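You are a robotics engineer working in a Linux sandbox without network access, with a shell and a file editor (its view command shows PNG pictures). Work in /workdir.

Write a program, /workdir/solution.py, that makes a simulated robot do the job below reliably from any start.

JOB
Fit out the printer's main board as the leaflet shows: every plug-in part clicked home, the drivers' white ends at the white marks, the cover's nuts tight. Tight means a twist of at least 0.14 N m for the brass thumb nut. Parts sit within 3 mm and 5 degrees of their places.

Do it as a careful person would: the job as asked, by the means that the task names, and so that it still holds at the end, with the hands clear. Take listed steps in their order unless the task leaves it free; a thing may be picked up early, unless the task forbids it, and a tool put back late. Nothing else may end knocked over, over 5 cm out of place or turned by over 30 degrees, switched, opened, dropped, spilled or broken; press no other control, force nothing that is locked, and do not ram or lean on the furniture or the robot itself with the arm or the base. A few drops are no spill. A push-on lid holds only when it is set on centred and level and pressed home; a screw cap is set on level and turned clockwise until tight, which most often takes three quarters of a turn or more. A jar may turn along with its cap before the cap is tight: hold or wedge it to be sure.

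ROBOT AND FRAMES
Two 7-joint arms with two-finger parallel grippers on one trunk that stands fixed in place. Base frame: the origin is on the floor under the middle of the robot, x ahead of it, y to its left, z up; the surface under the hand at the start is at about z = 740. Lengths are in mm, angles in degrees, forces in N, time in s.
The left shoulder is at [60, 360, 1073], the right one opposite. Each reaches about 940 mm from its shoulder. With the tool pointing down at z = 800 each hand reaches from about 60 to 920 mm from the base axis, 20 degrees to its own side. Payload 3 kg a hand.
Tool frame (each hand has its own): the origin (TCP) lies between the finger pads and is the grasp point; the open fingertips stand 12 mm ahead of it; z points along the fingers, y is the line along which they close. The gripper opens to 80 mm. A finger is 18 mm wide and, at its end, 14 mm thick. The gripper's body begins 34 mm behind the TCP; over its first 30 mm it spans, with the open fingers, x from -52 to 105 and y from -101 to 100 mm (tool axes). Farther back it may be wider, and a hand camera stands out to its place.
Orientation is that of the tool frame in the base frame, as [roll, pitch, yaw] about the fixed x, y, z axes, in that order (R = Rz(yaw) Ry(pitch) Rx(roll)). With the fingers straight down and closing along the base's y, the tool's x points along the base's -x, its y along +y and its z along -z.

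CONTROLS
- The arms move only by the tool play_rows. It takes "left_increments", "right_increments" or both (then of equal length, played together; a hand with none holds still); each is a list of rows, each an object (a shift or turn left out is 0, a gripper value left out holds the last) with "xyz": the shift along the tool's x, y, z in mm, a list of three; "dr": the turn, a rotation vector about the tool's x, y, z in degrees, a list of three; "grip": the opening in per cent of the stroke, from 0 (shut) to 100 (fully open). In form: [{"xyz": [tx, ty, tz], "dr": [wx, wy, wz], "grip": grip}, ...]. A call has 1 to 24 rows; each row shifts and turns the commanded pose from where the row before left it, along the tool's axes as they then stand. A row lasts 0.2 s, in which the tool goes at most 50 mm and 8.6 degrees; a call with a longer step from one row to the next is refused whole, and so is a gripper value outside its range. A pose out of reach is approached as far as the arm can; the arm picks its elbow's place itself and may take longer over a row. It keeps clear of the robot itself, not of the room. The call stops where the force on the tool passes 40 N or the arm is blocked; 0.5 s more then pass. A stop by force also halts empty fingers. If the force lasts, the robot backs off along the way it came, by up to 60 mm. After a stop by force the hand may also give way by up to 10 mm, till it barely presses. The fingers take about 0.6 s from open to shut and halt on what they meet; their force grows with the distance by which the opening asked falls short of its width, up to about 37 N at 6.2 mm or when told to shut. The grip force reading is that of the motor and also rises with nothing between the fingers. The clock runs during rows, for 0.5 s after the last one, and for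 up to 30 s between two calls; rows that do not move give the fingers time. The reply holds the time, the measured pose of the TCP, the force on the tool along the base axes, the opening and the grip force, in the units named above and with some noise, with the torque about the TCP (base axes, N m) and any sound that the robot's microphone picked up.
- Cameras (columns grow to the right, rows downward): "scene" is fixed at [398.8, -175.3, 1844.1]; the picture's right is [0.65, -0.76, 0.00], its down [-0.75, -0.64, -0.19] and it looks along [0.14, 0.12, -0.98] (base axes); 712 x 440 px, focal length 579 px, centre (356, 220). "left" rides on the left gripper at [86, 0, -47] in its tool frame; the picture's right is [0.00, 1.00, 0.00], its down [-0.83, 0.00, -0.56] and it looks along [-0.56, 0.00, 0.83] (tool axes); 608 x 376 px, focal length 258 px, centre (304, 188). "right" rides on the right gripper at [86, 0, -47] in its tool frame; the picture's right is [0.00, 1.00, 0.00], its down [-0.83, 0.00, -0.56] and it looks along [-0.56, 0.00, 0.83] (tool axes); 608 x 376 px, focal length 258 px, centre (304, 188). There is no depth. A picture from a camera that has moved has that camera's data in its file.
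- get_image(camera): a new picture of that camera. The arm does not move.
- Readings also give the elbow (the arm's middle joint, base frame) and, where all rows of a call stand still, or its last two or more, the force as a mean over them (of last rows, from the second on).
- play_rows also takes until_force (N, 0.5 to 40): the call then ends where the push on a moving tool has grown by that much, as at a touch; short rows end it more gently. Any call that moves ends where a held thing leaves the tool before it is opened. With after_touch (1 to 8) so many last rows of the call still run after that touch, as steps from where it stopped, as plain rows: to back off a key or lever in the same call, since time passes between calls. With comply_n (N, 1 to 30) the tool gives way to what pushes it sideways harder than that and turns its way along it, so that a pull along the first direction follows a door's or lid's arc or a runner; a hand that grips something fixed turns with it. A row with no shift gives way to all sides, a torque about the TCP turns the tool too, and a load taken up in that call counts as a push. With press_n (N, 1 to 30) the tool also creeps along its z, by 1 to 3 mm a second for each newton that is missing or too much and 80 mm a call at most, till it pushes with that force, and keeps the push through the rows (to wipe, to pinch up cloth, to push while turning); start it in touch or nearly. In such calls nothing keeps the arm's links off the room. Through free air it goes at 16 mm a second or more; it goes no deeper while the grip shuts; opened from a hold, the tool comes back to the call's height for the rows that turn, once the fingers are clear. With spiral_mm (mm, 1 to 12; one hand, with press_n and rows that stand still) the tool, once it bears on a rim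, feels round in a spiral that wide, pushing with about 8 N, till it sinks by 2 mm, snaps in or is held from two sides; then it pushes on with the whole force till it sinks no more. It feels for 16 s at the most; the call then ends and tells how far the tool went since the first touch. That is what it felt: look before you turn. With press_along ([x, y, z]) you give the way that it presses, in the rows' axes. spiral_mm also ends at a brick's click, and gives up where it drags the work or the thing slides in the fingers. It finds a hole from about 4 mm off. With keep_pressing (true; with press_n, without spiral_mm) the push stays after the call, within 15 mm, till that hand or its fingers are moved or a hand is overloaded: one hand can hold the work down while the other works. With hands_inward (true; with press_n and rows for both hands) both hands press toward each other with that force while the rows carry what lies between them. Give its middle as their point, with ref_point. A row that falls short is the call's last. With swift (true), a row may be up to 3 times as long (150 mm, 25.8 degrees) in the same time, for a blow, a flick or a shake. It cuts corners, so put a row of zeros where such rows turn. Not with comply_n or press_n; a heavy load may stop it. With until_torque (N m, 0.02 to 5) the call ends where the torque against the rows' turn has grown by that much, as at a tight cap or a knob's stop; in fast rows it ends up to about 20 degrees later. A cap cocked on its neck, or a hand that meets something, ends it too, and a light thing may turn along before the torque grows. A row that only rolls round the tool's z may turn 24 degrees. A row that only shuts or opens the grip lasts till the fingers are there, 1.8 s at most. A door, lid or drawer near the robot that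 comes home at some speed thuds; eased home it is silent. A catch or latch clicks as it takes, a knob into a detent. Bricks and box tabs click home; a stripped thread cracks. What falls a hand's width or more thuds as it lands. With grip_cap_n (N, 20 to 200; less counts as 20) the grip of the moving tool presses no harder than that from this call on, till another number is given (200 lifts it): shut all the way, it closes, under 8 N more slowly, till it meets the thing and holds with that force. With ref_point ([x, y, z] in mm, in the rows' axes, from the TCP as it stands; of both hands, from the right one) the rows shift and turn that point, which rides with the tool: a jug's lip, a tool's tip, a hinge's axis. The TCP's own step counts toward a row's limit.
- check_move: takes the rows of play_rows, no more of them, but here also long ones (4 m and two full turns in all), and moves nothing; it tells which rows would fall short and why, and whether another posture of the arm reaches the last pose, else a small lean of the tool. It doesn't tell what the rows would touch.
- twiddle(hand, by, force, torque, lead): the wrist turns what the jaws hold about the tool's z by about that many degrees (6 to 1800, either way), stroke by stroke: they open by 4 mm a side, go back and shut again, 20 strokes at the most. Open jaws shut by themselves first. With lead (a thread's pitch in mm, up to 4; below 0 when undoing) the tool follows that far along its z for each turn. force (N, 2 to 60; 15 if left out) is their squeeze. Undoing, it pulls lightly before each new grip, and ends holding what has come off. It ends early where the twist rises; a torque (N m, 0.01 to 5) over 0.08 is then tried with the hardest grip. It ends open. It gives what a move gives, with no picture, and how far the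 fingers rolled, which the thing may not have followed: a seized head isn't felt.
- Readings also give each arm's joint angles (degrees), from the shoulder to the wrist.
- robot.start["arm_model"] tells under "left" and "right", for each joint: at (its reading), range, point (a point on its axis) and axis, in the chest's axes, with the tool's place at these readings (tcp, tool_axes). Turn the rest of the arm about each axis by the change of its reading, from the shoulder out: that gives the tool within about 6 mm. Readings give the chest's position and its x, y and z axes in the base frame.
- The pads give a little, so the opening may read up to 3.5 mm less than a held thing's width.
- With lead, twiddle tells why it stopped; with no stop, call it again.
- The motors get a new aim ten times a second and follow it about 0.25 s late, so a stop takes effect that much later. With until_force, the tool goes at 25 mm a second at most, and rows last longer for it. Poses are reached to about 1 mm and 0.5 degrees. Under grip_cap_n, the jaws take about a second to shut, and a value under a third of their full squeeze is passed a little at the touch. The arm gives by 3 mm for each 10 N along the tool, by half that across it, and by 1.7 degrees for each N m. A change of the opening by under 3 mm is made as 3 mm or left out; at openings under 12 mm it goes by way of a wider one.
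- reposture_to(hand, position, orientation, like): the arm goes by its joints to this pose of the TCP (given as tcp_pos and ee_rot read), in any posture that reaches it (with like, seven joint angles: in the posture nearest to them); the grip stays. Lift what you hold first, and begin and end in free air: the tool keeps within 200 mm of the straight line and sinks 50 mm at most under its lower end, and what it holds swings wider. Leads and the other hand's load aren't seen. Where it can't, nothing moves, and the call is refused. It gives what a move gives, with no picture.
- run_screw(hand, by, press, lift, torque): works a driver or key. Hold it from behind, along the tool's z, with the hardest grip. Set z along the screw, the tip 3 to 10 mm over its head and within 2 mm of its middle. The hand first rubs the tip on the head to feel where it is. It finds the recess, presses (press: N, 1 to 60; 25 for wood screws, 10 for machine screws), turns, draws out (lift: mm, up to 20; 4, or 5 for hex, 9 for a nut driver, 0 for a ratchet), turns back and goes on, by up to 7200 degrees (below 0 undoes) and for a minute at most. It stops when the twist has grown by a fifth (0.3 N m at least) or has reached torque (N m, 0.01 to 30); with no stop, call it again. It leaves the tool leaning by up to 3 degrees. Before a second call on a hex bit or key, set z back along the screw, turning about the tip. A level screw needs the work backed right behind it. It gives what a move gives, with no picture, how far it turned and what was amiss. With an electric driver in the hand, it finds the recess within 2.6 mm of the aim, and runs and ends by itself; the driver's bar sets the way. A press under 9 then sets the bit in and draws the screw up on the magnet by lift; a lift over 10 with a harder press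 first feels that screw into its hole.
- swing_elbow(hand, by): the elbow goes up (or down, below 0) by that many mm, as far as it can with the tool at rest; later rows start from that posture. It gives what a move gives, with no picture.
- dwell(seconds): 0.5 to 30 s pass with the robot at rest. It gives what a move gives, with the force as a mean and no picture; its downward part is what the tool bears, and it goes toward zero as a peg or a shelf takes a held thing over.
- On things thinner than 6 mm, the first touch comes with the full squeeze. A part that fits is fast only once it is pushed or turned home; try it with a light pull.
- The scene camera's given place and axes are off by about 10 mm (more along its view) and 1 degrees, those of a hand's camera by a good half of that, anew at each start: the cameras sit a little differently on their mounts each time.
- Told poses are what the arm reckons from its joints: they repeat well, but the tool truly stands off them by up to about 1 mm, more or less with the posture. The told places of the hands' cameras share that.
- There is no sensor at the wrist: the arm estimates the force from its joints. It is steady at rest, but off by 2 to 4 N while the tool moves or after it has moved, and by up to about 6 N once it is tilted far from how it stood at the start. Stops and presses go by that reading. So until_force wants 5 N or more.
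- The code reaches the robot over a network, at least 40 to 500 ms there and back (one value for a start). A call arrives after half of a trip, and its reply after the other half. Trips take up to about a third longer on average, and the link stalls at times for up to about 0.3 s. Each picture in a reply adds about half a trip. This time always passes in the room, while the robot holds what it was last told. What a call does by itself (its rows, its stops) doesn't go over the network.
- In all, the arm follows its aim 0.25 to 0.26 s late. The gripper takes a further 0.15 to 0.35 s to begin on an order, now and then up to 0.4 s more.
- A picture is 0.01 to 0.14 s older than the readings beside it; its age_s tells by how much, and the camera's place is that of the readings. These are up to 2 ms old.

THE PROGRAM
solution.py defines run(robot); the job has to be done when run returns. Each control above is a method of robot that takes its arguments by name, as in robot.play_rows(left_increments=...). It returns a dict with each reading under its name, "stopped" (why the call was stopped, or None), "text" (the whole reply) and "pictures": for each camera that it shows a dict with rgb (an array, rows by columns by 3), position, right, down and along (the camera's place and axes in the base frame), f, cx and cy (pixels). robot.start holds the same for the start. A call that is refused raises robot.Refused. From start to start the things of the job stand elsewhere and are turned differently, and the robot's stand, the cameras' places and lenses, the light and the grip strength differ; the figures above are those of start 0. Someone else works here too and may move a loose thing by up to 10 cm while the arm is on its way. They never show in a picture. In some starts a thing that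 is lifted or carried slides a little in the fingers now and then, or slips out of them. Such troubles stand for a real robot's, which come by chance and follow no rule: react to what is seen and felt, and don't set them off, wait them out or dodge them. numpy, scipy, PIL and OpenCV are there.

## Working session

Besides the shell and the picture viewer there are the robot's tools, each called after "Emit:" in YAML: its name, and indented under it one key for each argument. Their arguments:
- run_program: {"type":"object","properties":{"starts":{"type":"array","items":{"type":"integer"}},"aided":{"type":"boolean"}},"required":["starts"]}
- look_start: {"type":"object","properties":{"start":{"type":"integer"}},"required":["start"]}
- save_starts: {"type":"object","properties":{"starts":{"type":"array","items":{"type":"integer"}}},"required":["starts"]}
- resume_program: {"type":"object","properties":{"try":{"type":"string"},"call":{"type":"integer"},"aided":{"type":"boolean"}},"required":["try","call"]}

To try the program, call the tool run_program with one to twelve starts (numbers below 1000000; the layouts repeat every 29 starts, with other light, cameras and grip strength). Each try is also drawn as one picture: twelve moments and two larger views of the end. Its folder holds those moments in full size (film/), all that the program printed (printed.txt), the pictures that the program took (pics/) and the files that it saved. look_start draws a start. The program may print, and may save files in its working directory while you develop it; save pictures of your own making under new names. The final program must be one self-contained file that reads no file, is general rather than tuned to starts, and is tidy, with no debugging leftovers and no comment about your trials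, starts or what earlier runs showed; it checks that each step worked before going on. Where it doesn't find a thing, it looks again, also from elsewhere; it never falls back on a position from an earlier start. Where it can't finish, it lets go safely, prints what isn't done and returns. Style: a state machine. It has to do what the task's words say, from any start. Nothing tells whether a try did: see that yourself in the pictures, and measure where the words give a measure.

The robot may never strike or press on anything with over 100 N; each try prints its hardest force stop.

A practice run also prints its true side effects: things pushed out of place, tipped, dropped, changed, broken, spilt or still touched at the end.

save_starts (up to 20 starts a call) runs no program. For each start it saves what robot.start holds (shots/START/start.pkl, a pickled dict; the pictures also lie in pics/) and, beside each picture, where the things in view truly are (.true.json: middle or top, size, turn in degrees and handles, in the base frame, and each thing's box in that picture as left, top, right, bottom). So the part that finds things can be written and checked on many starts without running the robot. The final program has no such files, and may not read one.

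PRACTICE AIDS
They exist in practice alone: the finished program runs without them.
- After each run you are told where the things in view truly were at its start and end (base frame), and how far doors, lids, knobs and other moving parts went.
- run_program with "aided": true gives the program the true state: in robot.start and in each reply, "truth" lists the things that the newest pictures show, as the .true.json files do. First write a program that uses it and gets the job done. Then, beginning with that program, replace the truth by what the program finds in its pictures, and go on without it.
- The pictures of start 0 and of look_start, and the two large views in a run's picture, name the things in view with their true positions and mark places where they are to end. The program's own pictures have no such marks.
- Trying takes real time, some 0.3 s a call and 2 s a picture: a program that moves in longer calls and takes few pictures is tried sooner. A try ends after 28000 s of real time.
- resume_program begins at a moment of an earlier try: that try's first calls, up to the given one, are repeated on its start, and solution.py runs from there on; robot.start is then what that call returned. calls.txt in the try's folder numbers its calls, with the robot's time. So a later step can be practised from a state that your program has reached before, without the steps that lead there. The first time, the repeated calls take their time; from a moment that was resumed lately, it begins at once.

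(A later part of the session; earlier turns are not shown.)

View /workdir/tmp/m.png

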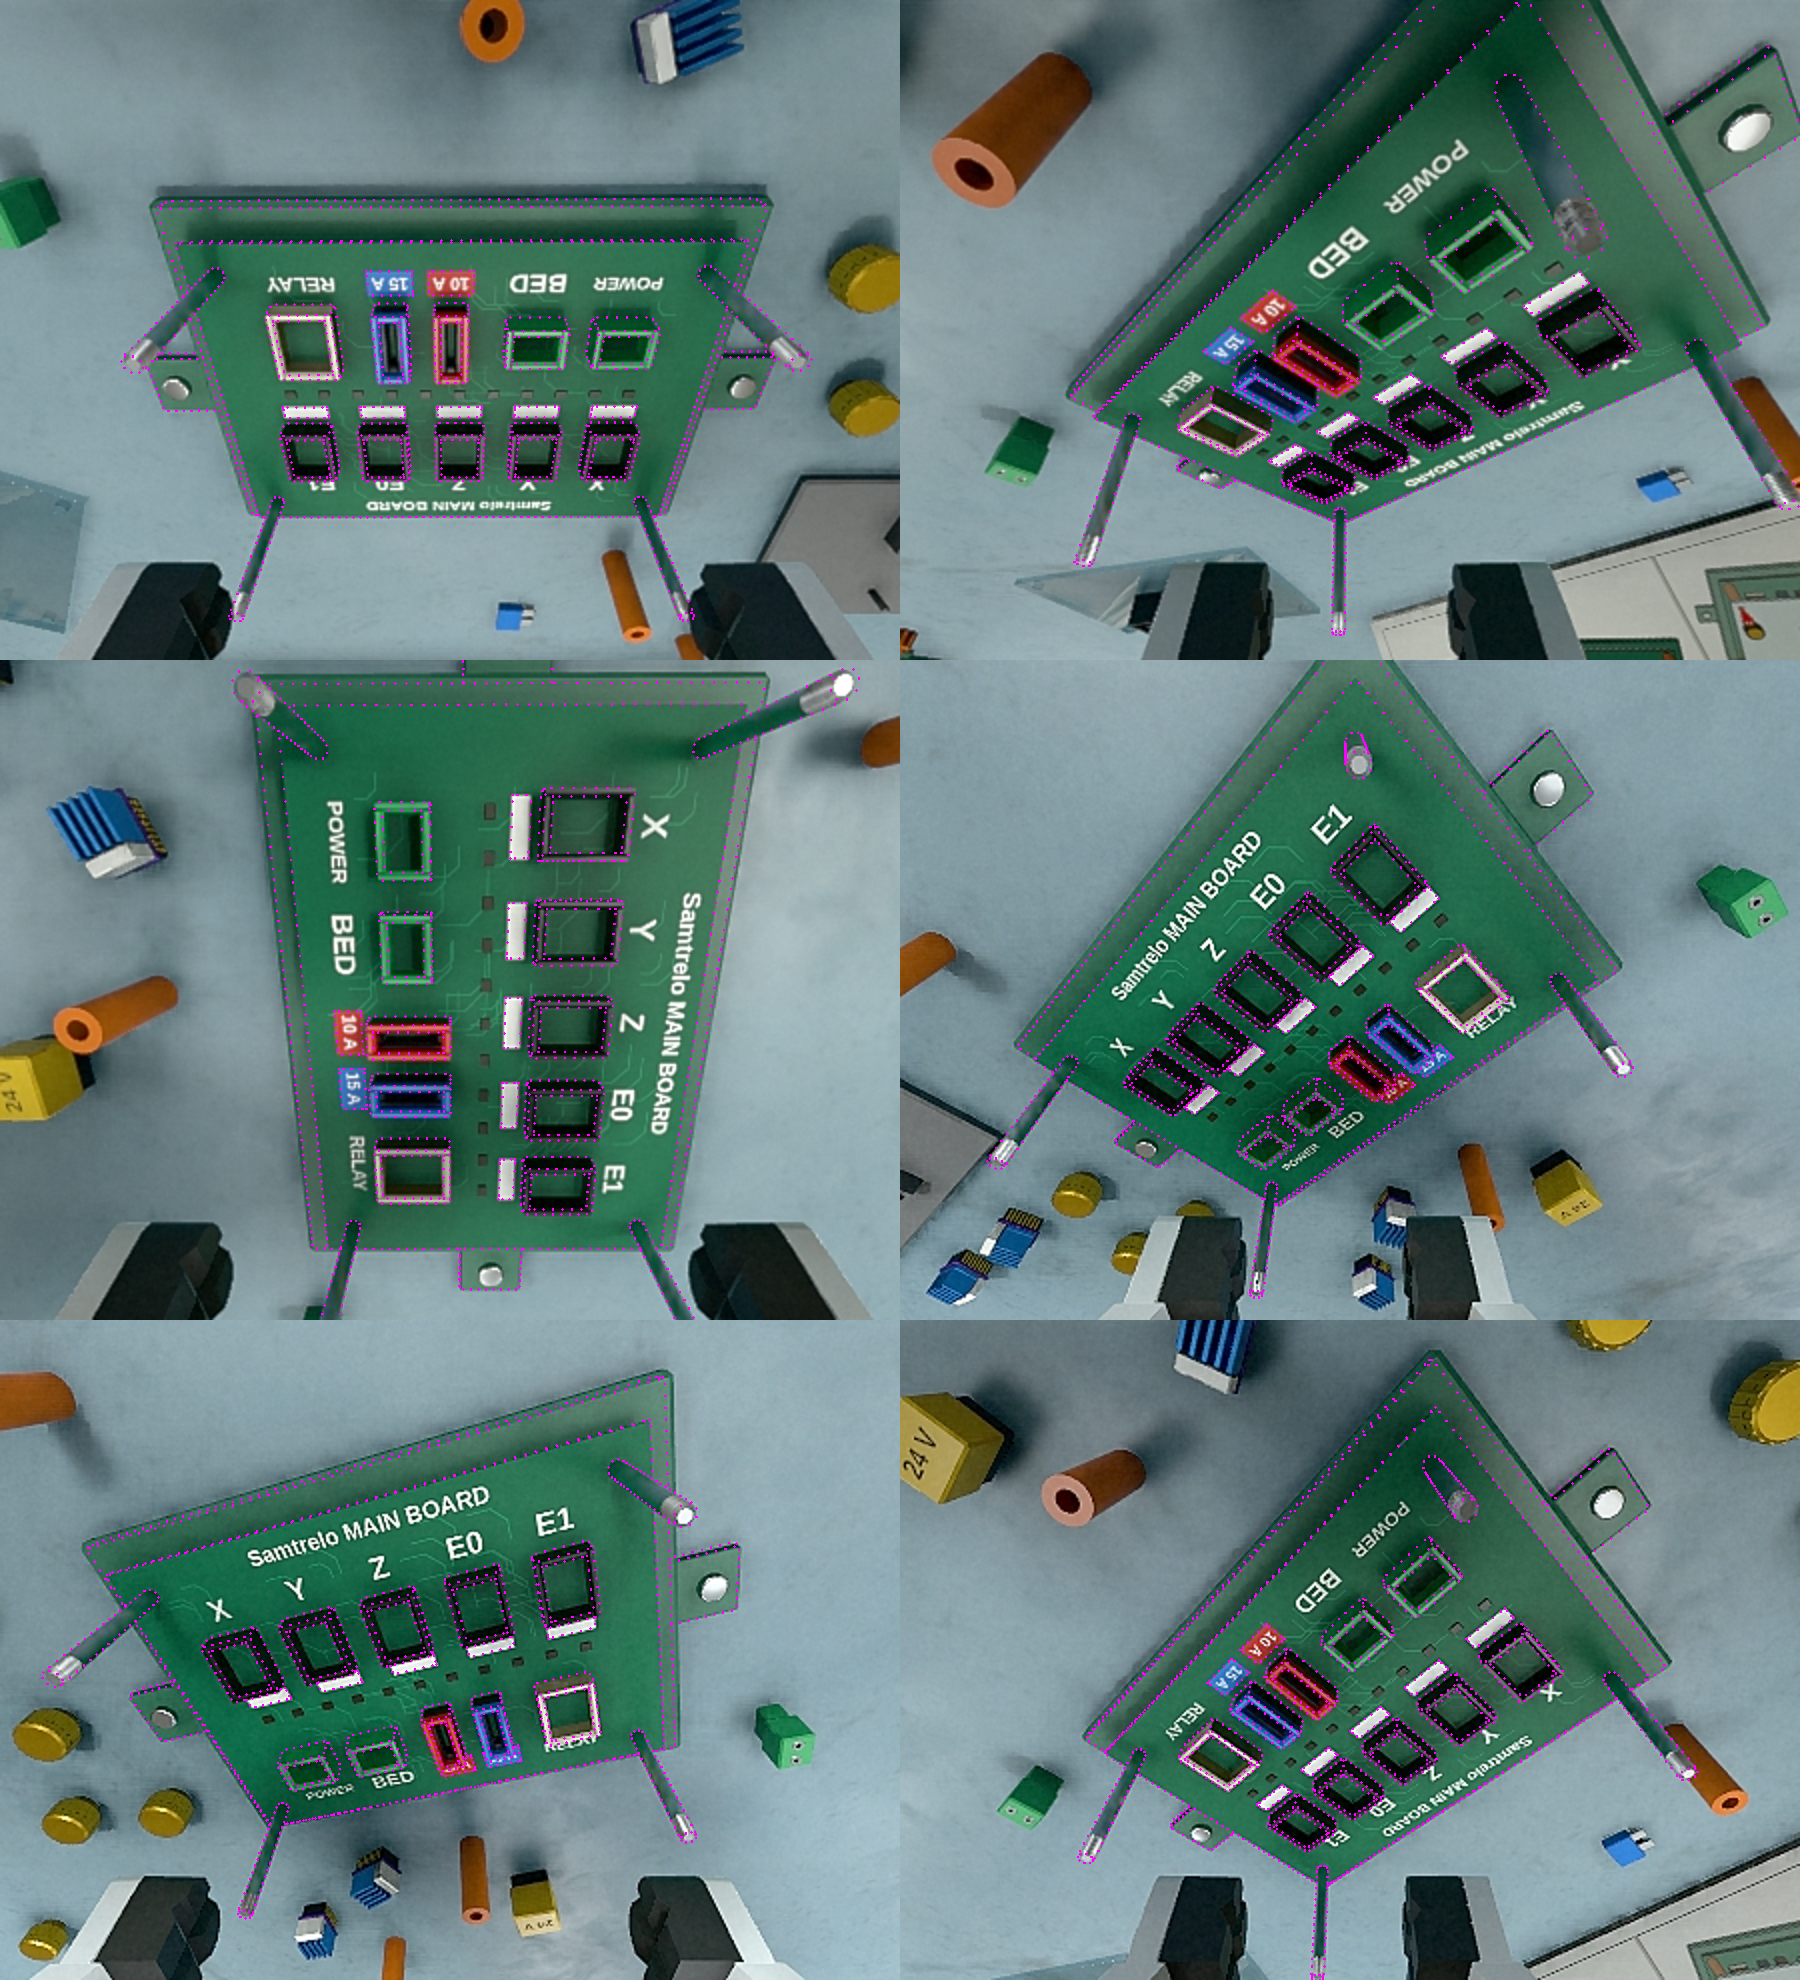

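```bash
cd /workdir; ls -la . src dev tmp runs | head -150; wc -l src/* dev/*
```

```text
.:
total 48
drwxr-xr-x  9 agent agent  4096 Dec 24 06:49 .
drwxr-xr-x 22 root  root   4096 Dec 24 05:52 ..
drwxr-xr-x  2 agent agent  4096 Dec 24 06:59 dev
drwxr-xr-x  2 agent agent  4096 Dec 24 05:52 pics
drwxr-xr-x 27 agent agent  4096 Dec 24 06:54 runs
drwxr-xr-x 31 agent agent  4096 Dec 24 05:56 shots
-rw-r--r--  1 agent agent 11796 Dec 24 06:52 solution.py
drwxr-xr-x  2 agent agent  4096 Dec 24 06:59 src
drwxr-xr-x  3 agent agent  4096 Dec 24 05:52 start0
drwxr-xr-x  2 agent agent  4096 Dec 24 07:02 tmp

dev:
total 52
drwxr-xr-x 2 agent agent 4096 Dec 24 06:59 .
drwxr-xr-x 9 agent agent 4096 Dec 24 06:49 ..
-rw-r--r-- 1 agent agent 3059 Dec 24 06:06 ba0.py
-rw-r--r-- 1 agent agent 1947 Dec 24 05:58 base0.py
-rw-r--r-- 1 agent agent 3045 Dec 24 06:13 base1.py
-rw-r--r-- 1 agent agent 1404 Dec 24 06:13 base2.py
-rw-r--r-- 1 agent agent 1311 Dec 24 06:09 cams0.py
-rw-r--r-- 1 agent agent 3411 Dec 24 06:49 collect1.py
-rw-r--r-- 1 agent agent  775 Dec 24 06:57 logs.py
-rw-r--r-- 1 agent agent 1153 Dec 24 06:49 logwrap.py
-rw-r--r-- 1 agent agent  696 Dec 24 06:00 mont.py
-rw-r--r-- 1 agent agent 1426 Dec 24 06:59 vis.py
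-rw-r--r-- 1 agent agent 1199 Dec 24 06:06 vis0.py

runs:
total 108
drwxr-xr-x 27 agent agent 4096 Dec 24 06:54 .
drwxr-xr-x  9 agent agent 4096 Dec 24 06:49 ..
drwxr-xr-x  4 agent agent 4096 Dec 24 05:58 003_start0
drwxr-xr-x  4 agent agent 4096 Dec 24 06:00 004_start0
drwxr-xr-x  4 agent agent 4096 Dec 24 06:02 005_start0
drwxr-xr-x  4 agent agent 4096 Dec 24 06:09 006_start0
drwxr-xr-x  4 agent agent 4096 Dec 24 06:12 007_start0
drwxr-xr-x  4 agent agent 4096 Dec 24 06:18 008_start0
drwxr-xr-x  3 agent agent 4096 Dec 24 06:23 009_start0
drwxr-xr-x  3 agent agent 4096 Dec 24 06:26 010_start0
drwxr-xr-x  4 agent agent 4096 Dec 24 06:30 011_start0
drwxr-xr-x  4 agent agent 4096 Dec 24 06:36 012_start0
drwxr-xr-x  4 agent agent 4096 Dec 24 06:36 012_start1
drwxr-xr-x  4 agent agent 4096 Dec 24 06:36 012_start10
drwxr-xr-x  4 agent agent 4096 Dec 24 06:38 013_start0
drwxr-xr-x  4 agent agent 4096 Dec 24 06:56 014_start0
drwxr-xr-x  4 agent agent 4096 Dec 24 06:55 014_start13
drwxr-xr-x  4 agent agent 4096 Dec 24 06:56 014_start16
drwxr-xr-x  4 agent agent 4096 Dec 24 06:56 014_start2
drwxr-xr-x  4 agent agent 4096 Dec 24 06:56 014_start20
drwxr-xr-x  4 agent agent 4096 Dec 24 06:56 014_start22
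drwxr-xr-x  4 agent agent 4096 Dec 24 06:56 014_start23
drwxr-xr-x  4 agent agent 4096 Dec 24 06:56 014_start25
drwxr-xr-x  4 agent agent 4096 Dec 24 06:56 014_start27
drwxr-xr-x  4 agent agent 4096 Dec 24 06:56 014_start4
drwxr-xr-x  4 agent agent 4096 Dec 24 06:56 014_start6
drwxr-xr-x  4 agent agent 4096 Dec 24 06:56 014_start7

src:
total 44
drwxr-xr-x 2 agent agent  4096 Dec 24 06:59 .
drwxr-xr-x 9 agent agent  4096 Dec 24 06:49 ..
-rw-r--r-- 1 agent agent  1977 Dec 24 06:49 a_base.py
-rw-r--r-- 1 agent agent 14579 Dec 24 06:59 b1_vision.py
-rw-r--r-- 1 agent agent  1484 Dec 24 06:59 b2_models.py
-rw-r--r-- 1 agent agent  2621 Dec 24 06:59 b3_scene.py
-rw-r--r-- 1 agent agent  5255 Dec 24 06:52 c_arm.py

tmp:
total 30624
drwxr-xr-x 2 agent agent    4096 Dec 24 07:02 .
drwxr-xr-x 9 agent agent    4096 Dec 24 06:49 ..
-rw-r--r-- 1 agent agent 2334073 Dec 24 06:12 a.png
-rw-r--r-- 1 agent agent  673041 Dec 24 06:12 b.png
-rw-r--r-- 1 agent agent    1660 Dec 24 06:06 ba0.pkl
-rw-r--r-- 1 agent agent     625 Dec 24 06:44 boards.py
-rw-r--r-- 1 agent agent    8005 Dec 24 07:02 cal.pkl
-rw-r--r-- 1 agent agent     830 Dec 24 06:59 cal.py
-rw-r--r-- 1 agent agent     825 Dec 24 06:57 crops.py
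-rw-r--r-- 1 agent agent 1059385 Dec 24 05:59 e0.png
-rw-r--r-- 1 agent agent 1031890 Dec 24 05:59 e1.png
-rw-r--r-- 1 agent agent 1116766 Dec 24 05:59 e2.png
-rw-r--r-- 1 agent agent 1156234 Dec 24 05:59 e3.png
-rw-r--r-- 1 agent agent 1018134 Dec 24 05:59 e4.png
-rw-r--r-- 1 agent agent 1021709 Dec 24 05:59 e5.png
-rw-r--r-- 1 agent agent 1027019 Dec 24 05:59 e6.png
-rw-r--r-- 1 agent agent     883 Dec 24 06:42 lay.py
-rw-r--r-- 1 agent agent  966778 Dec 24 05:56 leaf.png
-rw-r--r-- 1 agent agent 3878230 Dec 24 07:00 m.png
-rw-r--r-- 1 agent agent 3075795 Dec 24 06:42 m2.png
-rw-r--r-- 1 agent agent     702 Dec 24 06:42 reach.py
-rw-r--r-- 1 agent agent 4247336 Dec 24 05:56 scenes0.png
-rw-r--r-- 1 agent agent 4366720 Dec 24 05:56 scenes1.png
-rw-r--r-- 1 agent agent 4320850 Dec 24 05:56 scenes2.png
   77 src/a_base.py
  273 src/b1_vision.py
   33 src/b2_models.py
   51 src/b3_scene.py
  103 src/c_arm.py
   53 dev/ba0.py
   38 dev/base0.py
   57 dev/base1.py
   28 dev/base2.py
   19 dev/cams0.py
   46 dev/collect1.py
   20 dev/logs.py
   22 dev/logwrap.py
   14 dev/mont.py
   21 dev/vis.py
   22 dev/vis0.py
  877 total
```

```bash
cd /workdir; cat src/a_base.py src/b1_vision.py
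```

```text
import itertools
from collections import namedtuple

import cv2
import numpy as np
from scipy.spatial.transform import Rotation

# ---------------------------------------------------------------------------------------------
# Poses: 4 x 4 matrices, mm and degrees
# ---------------------------------------------------------------------------------------------

UP = np.array([0.0, 0.0, 1.0])


def pose(rotation=np.eye(3), position=(0, 0, 0)):
    matrix = np.eye(4)
    matrix[:3, :3], matrix[:3, 3] = rotation, position
    return matrix


def shift(x=0.0, y=0.0, z=0.0):
    return pose(position=(x, y, z))


def turn(x=0.0, y=0.0, z=0.0):
    return pose(cv2.Rodrigues(np.radians([x, y, z]).astype(float))[0])


def nudge(change):
    """The pose for three shifts followed by a rotation vector."""
    return shift(*change[:3]) @ turn(*change[3:6])


def inverse(matrix):
    return pose(matrix[:3, :3].T, -matrix[:3, :3].T @ matrix[:3, 3])


def apply(matrix, points):
    return np.asarray(points, float) @ matrix[:3, :3].T + matrix[:3, 3]


def rotation_vector(matrix):
    return Rotation.from_matrix(matrix[:3, :3]).as_rotvec(degrees=True)


def unit(vectors):
    return vectors / np.maximum(np.linalg.norm(vectors, axis=-1, keepdims=True), 1e-9)


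def wrap(angle):
    return (angle + 180.0) % 360.0 - 180.0


def heading(vector):
    return np.degrees(np.arctan2(vector[1], vector[0]))


def apart(one, other):
    """The distance of two points as seen from above."""
    return float(np.hypot(one[0] - other[0], one[1] - other[1]))


def hand_pose(position, yaw=0.0, pitch=0.0):
    """A tool that points down and closes level. Its camera's side rises with the pitch."""
    return shift(*position) @ turn(z=yaw) @ turn(y=180) @ turn(y=pitch)


def yaw_of(tool):
    return wrap(heading(tool[:3, 1]) - 90.0)


def pitch_of(tool):
    return np.degrees(np.arctan2(tool[2, 0], -tool[2, 2]))


def at_height(matrix, z):
    return shift(z=z - matrix[2, 3]) @ matrix


# ---------------------------------------------------------------------------------------------
# Shapes: things made of upright prisms, sampled on their faces and along their edges
# ---------------------------------------------------------------------------------------------

RED, ORANGE, YELLOW, GREEN, BLUE, PALE, DARK, ANY = range(8)
Prism = namedtuple("Prism", "outline low high colour")


def box(x, y, z, colour):
    """A box from three ranges; a single number stands for a range of that size about zero."""
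    x, y, z = (span if np.ndim(span) else (-span / 2, span / 2) for span in (x, y, z))
    return Prism(np.array([(x[0], y[0]), (x[1], y[0]), (x[1], y[1]), (x[0], y[1])], float), *z, colour)


def cylinder(diameter, z, colour, sides=20):
    angles = np.linspace(0, 2 * np.pi, sides, endpoint=False)
    return Prism(diameter / 2 * np.c_[np.cos(angles), np.sin(angles)], *z, colour)


def moved(prisms, x, y):
    return [prism._replace(outline=prism.outline + (x, y)) for prism in prisms]


def spread(start, end, pitch):
    """Points in the middles of equal pieces of a line."""
    count = max(1, int(round(np.linalg.norm(np.subtract(end, start)) / pitch)))
    return np.linspace(start, end, 2 * count + 1)[1::2]


class Shape:
    def __init__(self, prisms, pitch=2.0):
        self.prisms = prisms
        planes, faces, edges, corners = [], [], [], []
        for prism in prisms:
            low, high = (np.c_[prism.outline, np.full(len(prism.outline), z)] for z in (prism.low, prism.high))
            sides = unit(np.cross(np.roll(low, -1, 0) - low, UP))
            planes.append(np.r_[np.c_[sides, -np.sum(sides * low, 1)], [(0, 0, 1, -prism.high), (0, 0, -1, prism.low)]])
            corners += [low, high]
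            reach = prism.outline.min(0), prism.outline.max(0)
            grid = np.array([(x, y, 0) for x in spread(reach[0][0], reach[1][0], pitch)
                             for y in spread(reach[0][1], reach[1][1], pitch)])
            cell = np.prod(reach[1] - reach[0]) / len(grid)
            grid = grid[(grid @ sides.T < np.sum(sides * low, 1)).all(1)]
            faces += [(grid + UP * prism.high, UP, cell, prism.colour), (grid + UP * prism.low, -UP, cell, prism.colour)]
            for k, side in enumerate(sides):
                way = low[(k + 1) % len(low)] - low[k]
                along, upright = spread(0 * way, way, pitch), spread(low[k], high[k], pitch)
                wall = (along[:, None] + upright).reshape(-1, 3)
                faces.append((wall, side, np.linalg.norm(way) * (prism.high - prism.low) / len(wall), prism.colour))
                edges += [(high[k] + along, unit(way), side, UP), (upright, UP, side, sides[k - 1])]
                if prism.high - prism.low > 1.0:
                    edges.append((low[k] + along, unit(way), side, -UP))
        self.planes = np.concatenate(planes)
        self.first_planes = np.cumsum([0] + [len(group) for group in planes[:-1]])
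        self.corners = np.concatenate(corners)
        self.faces, self.edges = self.table(faces), self.table(edges)

    @staticmethod
    def table(groups):
        counts = [len(group[0]) for group in groups]
        columns = list(zip(*groups))
        return [np.concatenate(columns[0])] + [np.repeat(np.array(column), counts, 0) for column in columns[1:]]

    def open_to(self, points, eye):
        """Tells for points of the shape whether none of its prisms lies between them and an eye."""
        start = points @ self.planes[:, :3].T + self.planes[:, 3] + 0.05
        slope = self.planes[:, :3] @ eye + self.planes[:, 3] - start + 1e-9
        crossing = -start / slope
        enter = np.maximum.reduceat(np.where(slope < 0, crossing, 0), self.first_planes, 1)
        leave = np.minimum.reduceat(np.where(slope > 0, crossing, 1), self.first_planes, 1)
        return ~(np.maximum(enter, 0) < leave).any(1)

    def faces_from(self, eye):
        """The face points that an eye sees, with the solid angle and the colour of each."""
        points, normals, areas, colours = self.faces
        sight = eye - points
        angles = areas * np.sum(normals * sight, 1) / np.linalg.norm(sight, axis=1) ** 3
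        seen = np.flatnonzero((angles > 0) & (colours != ANY))
        seen = seen[self.open_to(points[seen] + 0.1 * normals[seen], eye)]
        return points[seen], angles[seen], colours[seen]

    def edges_from(self, eye):
        """The points and directions of the outlines and creases that an eye sees."""
        points, directions, one, other = self.edges
        front = [np.sum(normals * (eye - points), 1) > 0 for normals in (one, other)]
        crease = np.sum(one * other, 1) < 0.5
        seen = np.flatnonzero((front[0] != front[1]) | (front[0] & crease))
        seen = seen[self.open_to(points[seen], eye)]
        return points[seen], directions[seen]


# ---------------------------------------------------------------------------------------------
# Pictures
# ---------------------------------------------------------------------------------------------

TABLE_TINT = np.array([0.80, 0.955, 1.0], np.float32)
# Corners of a finger's end and of its slanted root: x, y beyond the pad, z in the tool frame.
FINGER_END = list(itertools.product((-9.5, 9.5), (0.0, 14.5), (-9.5, 11.0)))
FINGER_ROOT = (list(itertools.product((-10.0, 10.0), (8.0, 18.0), (-9.0,)))
               + list(itertools.product((-11.0, 11.0), (14.0, 27.0), (-24.0, -34.0))))


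def ramp(values, start, end):
    return np.clip((values - start) / (end - start), 0, 1)


class View:
    """A picture of a hand's camera, with the pose and opening that the hand had."""

    def __init__(self, arm, picture):
        self.arm, self.tool, self.gap = arm, arm.tool, arm.gap
        self.rgb = np.asarray(picture["rgb"], np.float32)
        self.size = np.array(self.rgb.shape[1::-1])
        self.focal, self.centre = picture["f"], np.array([picture["cx"], picture["cy"]]) - 0.5
        self.clear = self.without_fingers()
        self.colours = self.colour_shares()

    @property
    def camera(self):
        return self.tool @ self.arm.mount

    def pixels(self, points, to_camera=None):
        points = apply(inverse(self.camera) if to_camera is None else to_camera, points)
        return self.focal * points[..., :2] / np.maximum(points[..., 2:], 1.0) + self.centre

    def on_level(self, pixels, z):
        """Where the rays through pixels meet a level plane."""
        flat = (np.asarray(pixels, float) - self.centre) / self.focal
        rays = np.concatenate([flat, np.ones_like(flat[..., :1])], -1) @ self.camera[:3, :3].T
        return self.camera[:3, 3] + rays * (z - self.camera[2, 3]) / np.minimum(rays[..., 2:], -1e-3)

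    @staticmethod
    def sample(image, pixels):
        """The image's values at pixel places, zero outside of it."""
        places = np.clip(pixels, -9, 9999).astype(np.float32)
        values = cv2.remap(image, places.reshape(len(places), -1, 2), None, cv2.INTER_LINEAR)
        return values.reshape(pixels.shape[:-1] + image.shape[2:])

    def outline(self, mask, points, value):
        hull = cv2.convexHull(np.round(np.clip(self.pixels(points), -3000, 3000)).astype(np.int32))
        cv2.fillConvexPoly(mask, hull, value)

    def without_fingers(self):
        mask = np.ones(self.rgb.shape[:2], np.float32)
        for sign, corners in itertools.product((-1, 1), (FINGER_END, FINGER_ROOT)):
            self.outline(mask, apply(self.tool, np.add(corners, (0, self.gap / 2, 0)) * (1, sign, 1)), 0)
        return cv2.erode(mask, np.ones((5, 5), np.uint8), borderValue=0)

    def colour_shares(self):
        """How well each pixel fits each colour, after the table's tint has set the white balance."""
        smooth = cv2.GaussianBlur(self.rgb, (0, 0), 0.6)
        some = smooth[::4, ::4].reshape(-1, 3) + 1
        ratios = some[:, :2] / some[:, 2:]
        table = some[(abs(ratios - TABLE_TINT[:2]) < (0.2, 0.12)).all(1) & (ratios[:, 0] < 0.95 * ratios[:, 1])
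                     & (some[:, 2] > 50)]
        if len(table) < 0.05 * len(some):
            table = np.median(some[:, 2]) * TABLE_TINT[None]
        tint = np.median(table / table[:, 2:], 0)
        red, green, blue = cv2.split(smooth * (TABLE_TINT / tint / np.percentile(table[:, 2], 65)).astype(np.float32))
        top, low = np.maximum(np.maximum(red, green), blue), np.minimum(green, blue)
        scale = np.maximum(top + 0.1, 0.45)
        warm = ramp((red - low) / scale, 0.14, 0.26) * ramp((red - green) / scale, -0.12, -0.03)
        hue = (green - blue) / np.maximum(red - low, 0.01)
        past_red, past_orange = ramp(hue, 0.1, 0.22), ramp(hue, 0.48, 0.62)
        grey = ramp((np.maximum(green, blue) - red) / scale, 0.13, 0.06) * (1 - warm) * ramp(top, 0.35, 0.5)
        return cv2.merge([warm * (1 - past_red) * ramp(hue, -0.6, -0.3), warm * past_red * (1 - past_orange),
                          warm * past_orange, ramp((green - np.maximum(red, blue)) / scale, 0.03, 0.13),
                          ramp((blue - np.maximum(1.05 * green, red)) / scale, 0.06, 0.15), grey,
                          ramp(top, 0.45, 0.28)])


# ---------------------------------------------------------------------------------------------
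# Fitting shapes to pictures
# ---------------------------------------------------------------------------------------------

# What a matching pixel of each colour counts, and what it costs to claim any pixel.
GAIN = np.array([2.0, 2.0, 2.0, 2.0, 2.0, 1.3, 1.0])
CLAIM = np.array([1.0, 1.0, 1.0, 1.0, 1.0, 0.5, 0.4])


def agreement(shape, place, views, offsets):
    """For shifted places of a shape: how many pixels speak for it, and how many could."""
    score, most = np.zeros(len(offsets)), np.full(len(offsets), 1e-6)
    for view in views:
        points, angles, colours = shape.faces_from(apply(inverse(place), view.camera[:3, 3]))
        pixels = view.pixels(apply(place, points) + offsets[:, None])
        columns, rows = np.moveaxis(np.clip(pixels + 0.5, 0, view.size - 1).astype(int), -1, 0)
        weights = view.clear[rows, columns] * angles * view.focal ** 2
        score += np.sum(weights * (GAIN[colours] * view.colours[rows, columns, colours] - CLAIM[colours]), 1)
        most += weights @ (GAIN - CLAIM)[colours]
    return score, most


def level_offsets(reach, step):
    steps = np.arange(-reach, reach + step / 2, step)
    return np.array([(x, y, 0.0) for x in steps for y in steps])


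def best_place(shape, places, views, offsets):
    """The best of some places, each tried with all offsets: its score, its share and itself."""
    results = []
    for place in places:
        score, most = agreement(shape, place, views, offsets)
        best = score.argmax()
        results.append((score[best], score[best] / most[best], shift(*offsets[best]) @ place))
    return max(results, key=lambda result: result[0])


def climb(shape, place, views, axes, steps):
    """Shifts a shape along some axes, in ever finer steps, to where it agrees best."""
    pattern = np.array(list(itertools.product((0, -1, 1), repeat=len(axes)))) @ axes
    for step in steps:
        place = best_place(shape, [place], views, step * pattern)[2]
    return place


def turned(place, angle):
    """A place turned about the upright through its origin."""
    return pose(turn(z=angle)[:3, :3] @ place[:3, :3], place[:3, 3])


def find_edges(view, shape, to_camera, reach, clear):
    """Matches a shape's edges to the picture: points, normals, the lines found and their weights."""
    points, directions = shape.edges_from(inverse(to_camera)[:3, 3])
    pixels = view.pixels(points, to_camera)
    along = unit(view.pixels(points + 0.1 * directions, to_camera) - pixels)
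    normals = along[:, ::-1] * (1, -1)
    steps = np.arange(-reach - 1.0, reach + 1.1, 0.5)
    probes = pixels[:, None] + normals[:, None] * steps[:, None]
    usable = (view.sample(clear, probes) > 0.99).all(1) if len(points) else np.zeros(0, bool)
    points, pixels, along, normals, probes = (item[usable] for item in (points, pixels, along, normals, probes))
    if not len(points):
        return points, normals, np.zeros(0), np.zeros(0)
    profiles = sum(view.sample(view.rgb, probes + side * along[:, None]) for side in (-1, 0, 1)) / 3
    slopes = np.linalg.norm(profiles[:, 2:] - profiles[:, :-2], axis=2)
    slopes = (slopes[:, :-2] + 2 * slopes[:, 1:-1] + slopes[:, 2:]) / 4
    steps = steps[2:-2]
    peaks = (slopes[:, 1:-1] >= slopes[:, :-2]) & (slopes[:, 1:-1] > slopes[:, 2:])
    merit = peaks * np.sqrt(slopes[:, 1:-1]) * np.exp(-0.5 * (steps[1:-1] / (0.6 * reach)) ** 2)
    index, best = np.arange(len(points)), merit.argmax(1) + 1
    before, peak, after = (slopes[index, best + k] for k in (-1, 0, 1))
    found = steps[best] + np.clip(0.25 * (before - after) / np.minimum(before - 2 * peak + after, -1e-6), -0.5, 0.5)
    return points, normals, np.sum(pixels * normals, 1) + found, ramp(peak, 5.0, 25.0) * (merit.max(1) > 0)


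def fit_edges(sightings, spreads, reaches=(4.0, 3.0, 2.0, 2.0), start=None):
    """Finds the values that lay shapes' edges on those of pictures.

    A sighting is a view, a shape, a function from the values to the shape's pose before the camera,
    and the mask of usable pixels. The spreads tell how far from zero each value may be expected.
    Returns the values and the share of the edges that were met.
    """
    spreads = np.asarray(spreads, float)
    values = np.zeros(len(spreads)) if start is None else np.array(start, float)
    for reach in reaches:
        matches = [find_edges(view, shape, where(values), reach, clear) for view, shape, where, clear in sightings]
        strength = np.concatenate([match[3] for match in matches])

        def misses(trial):
            return np.concatenate([np.sum(view.pixels(points, where(trial)) * normals, 1) - lines
                                   for (view, _, where, _), (points, normals, lines, _) in zip(sightings, matches)])

        miss = misses(values)
        slopes = np.stack([(misses(values + step) - miss) / 0.01 for step in 0.01 * np.eye(len(values))], 1)
        change = np.zeros(len(values))
        for width in (reach, 0.5 * reach, 0.25 * reach, 0.25 * reach):
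            weighted = slopes.T * strength / (1 + ((miss + slopes @ change) / width) ** 2) ** 2
            change = -np.linalg.solve(weighted @ slopes + np.diag(spreads ** -2), weighted @ miss + values / spreads ** 2)
        values = values + change
        miss = miss + slopes @ change
    return values, float(np.sum(strength * (abs(miss) < 0.8)) / max(len(miss), 1))
```

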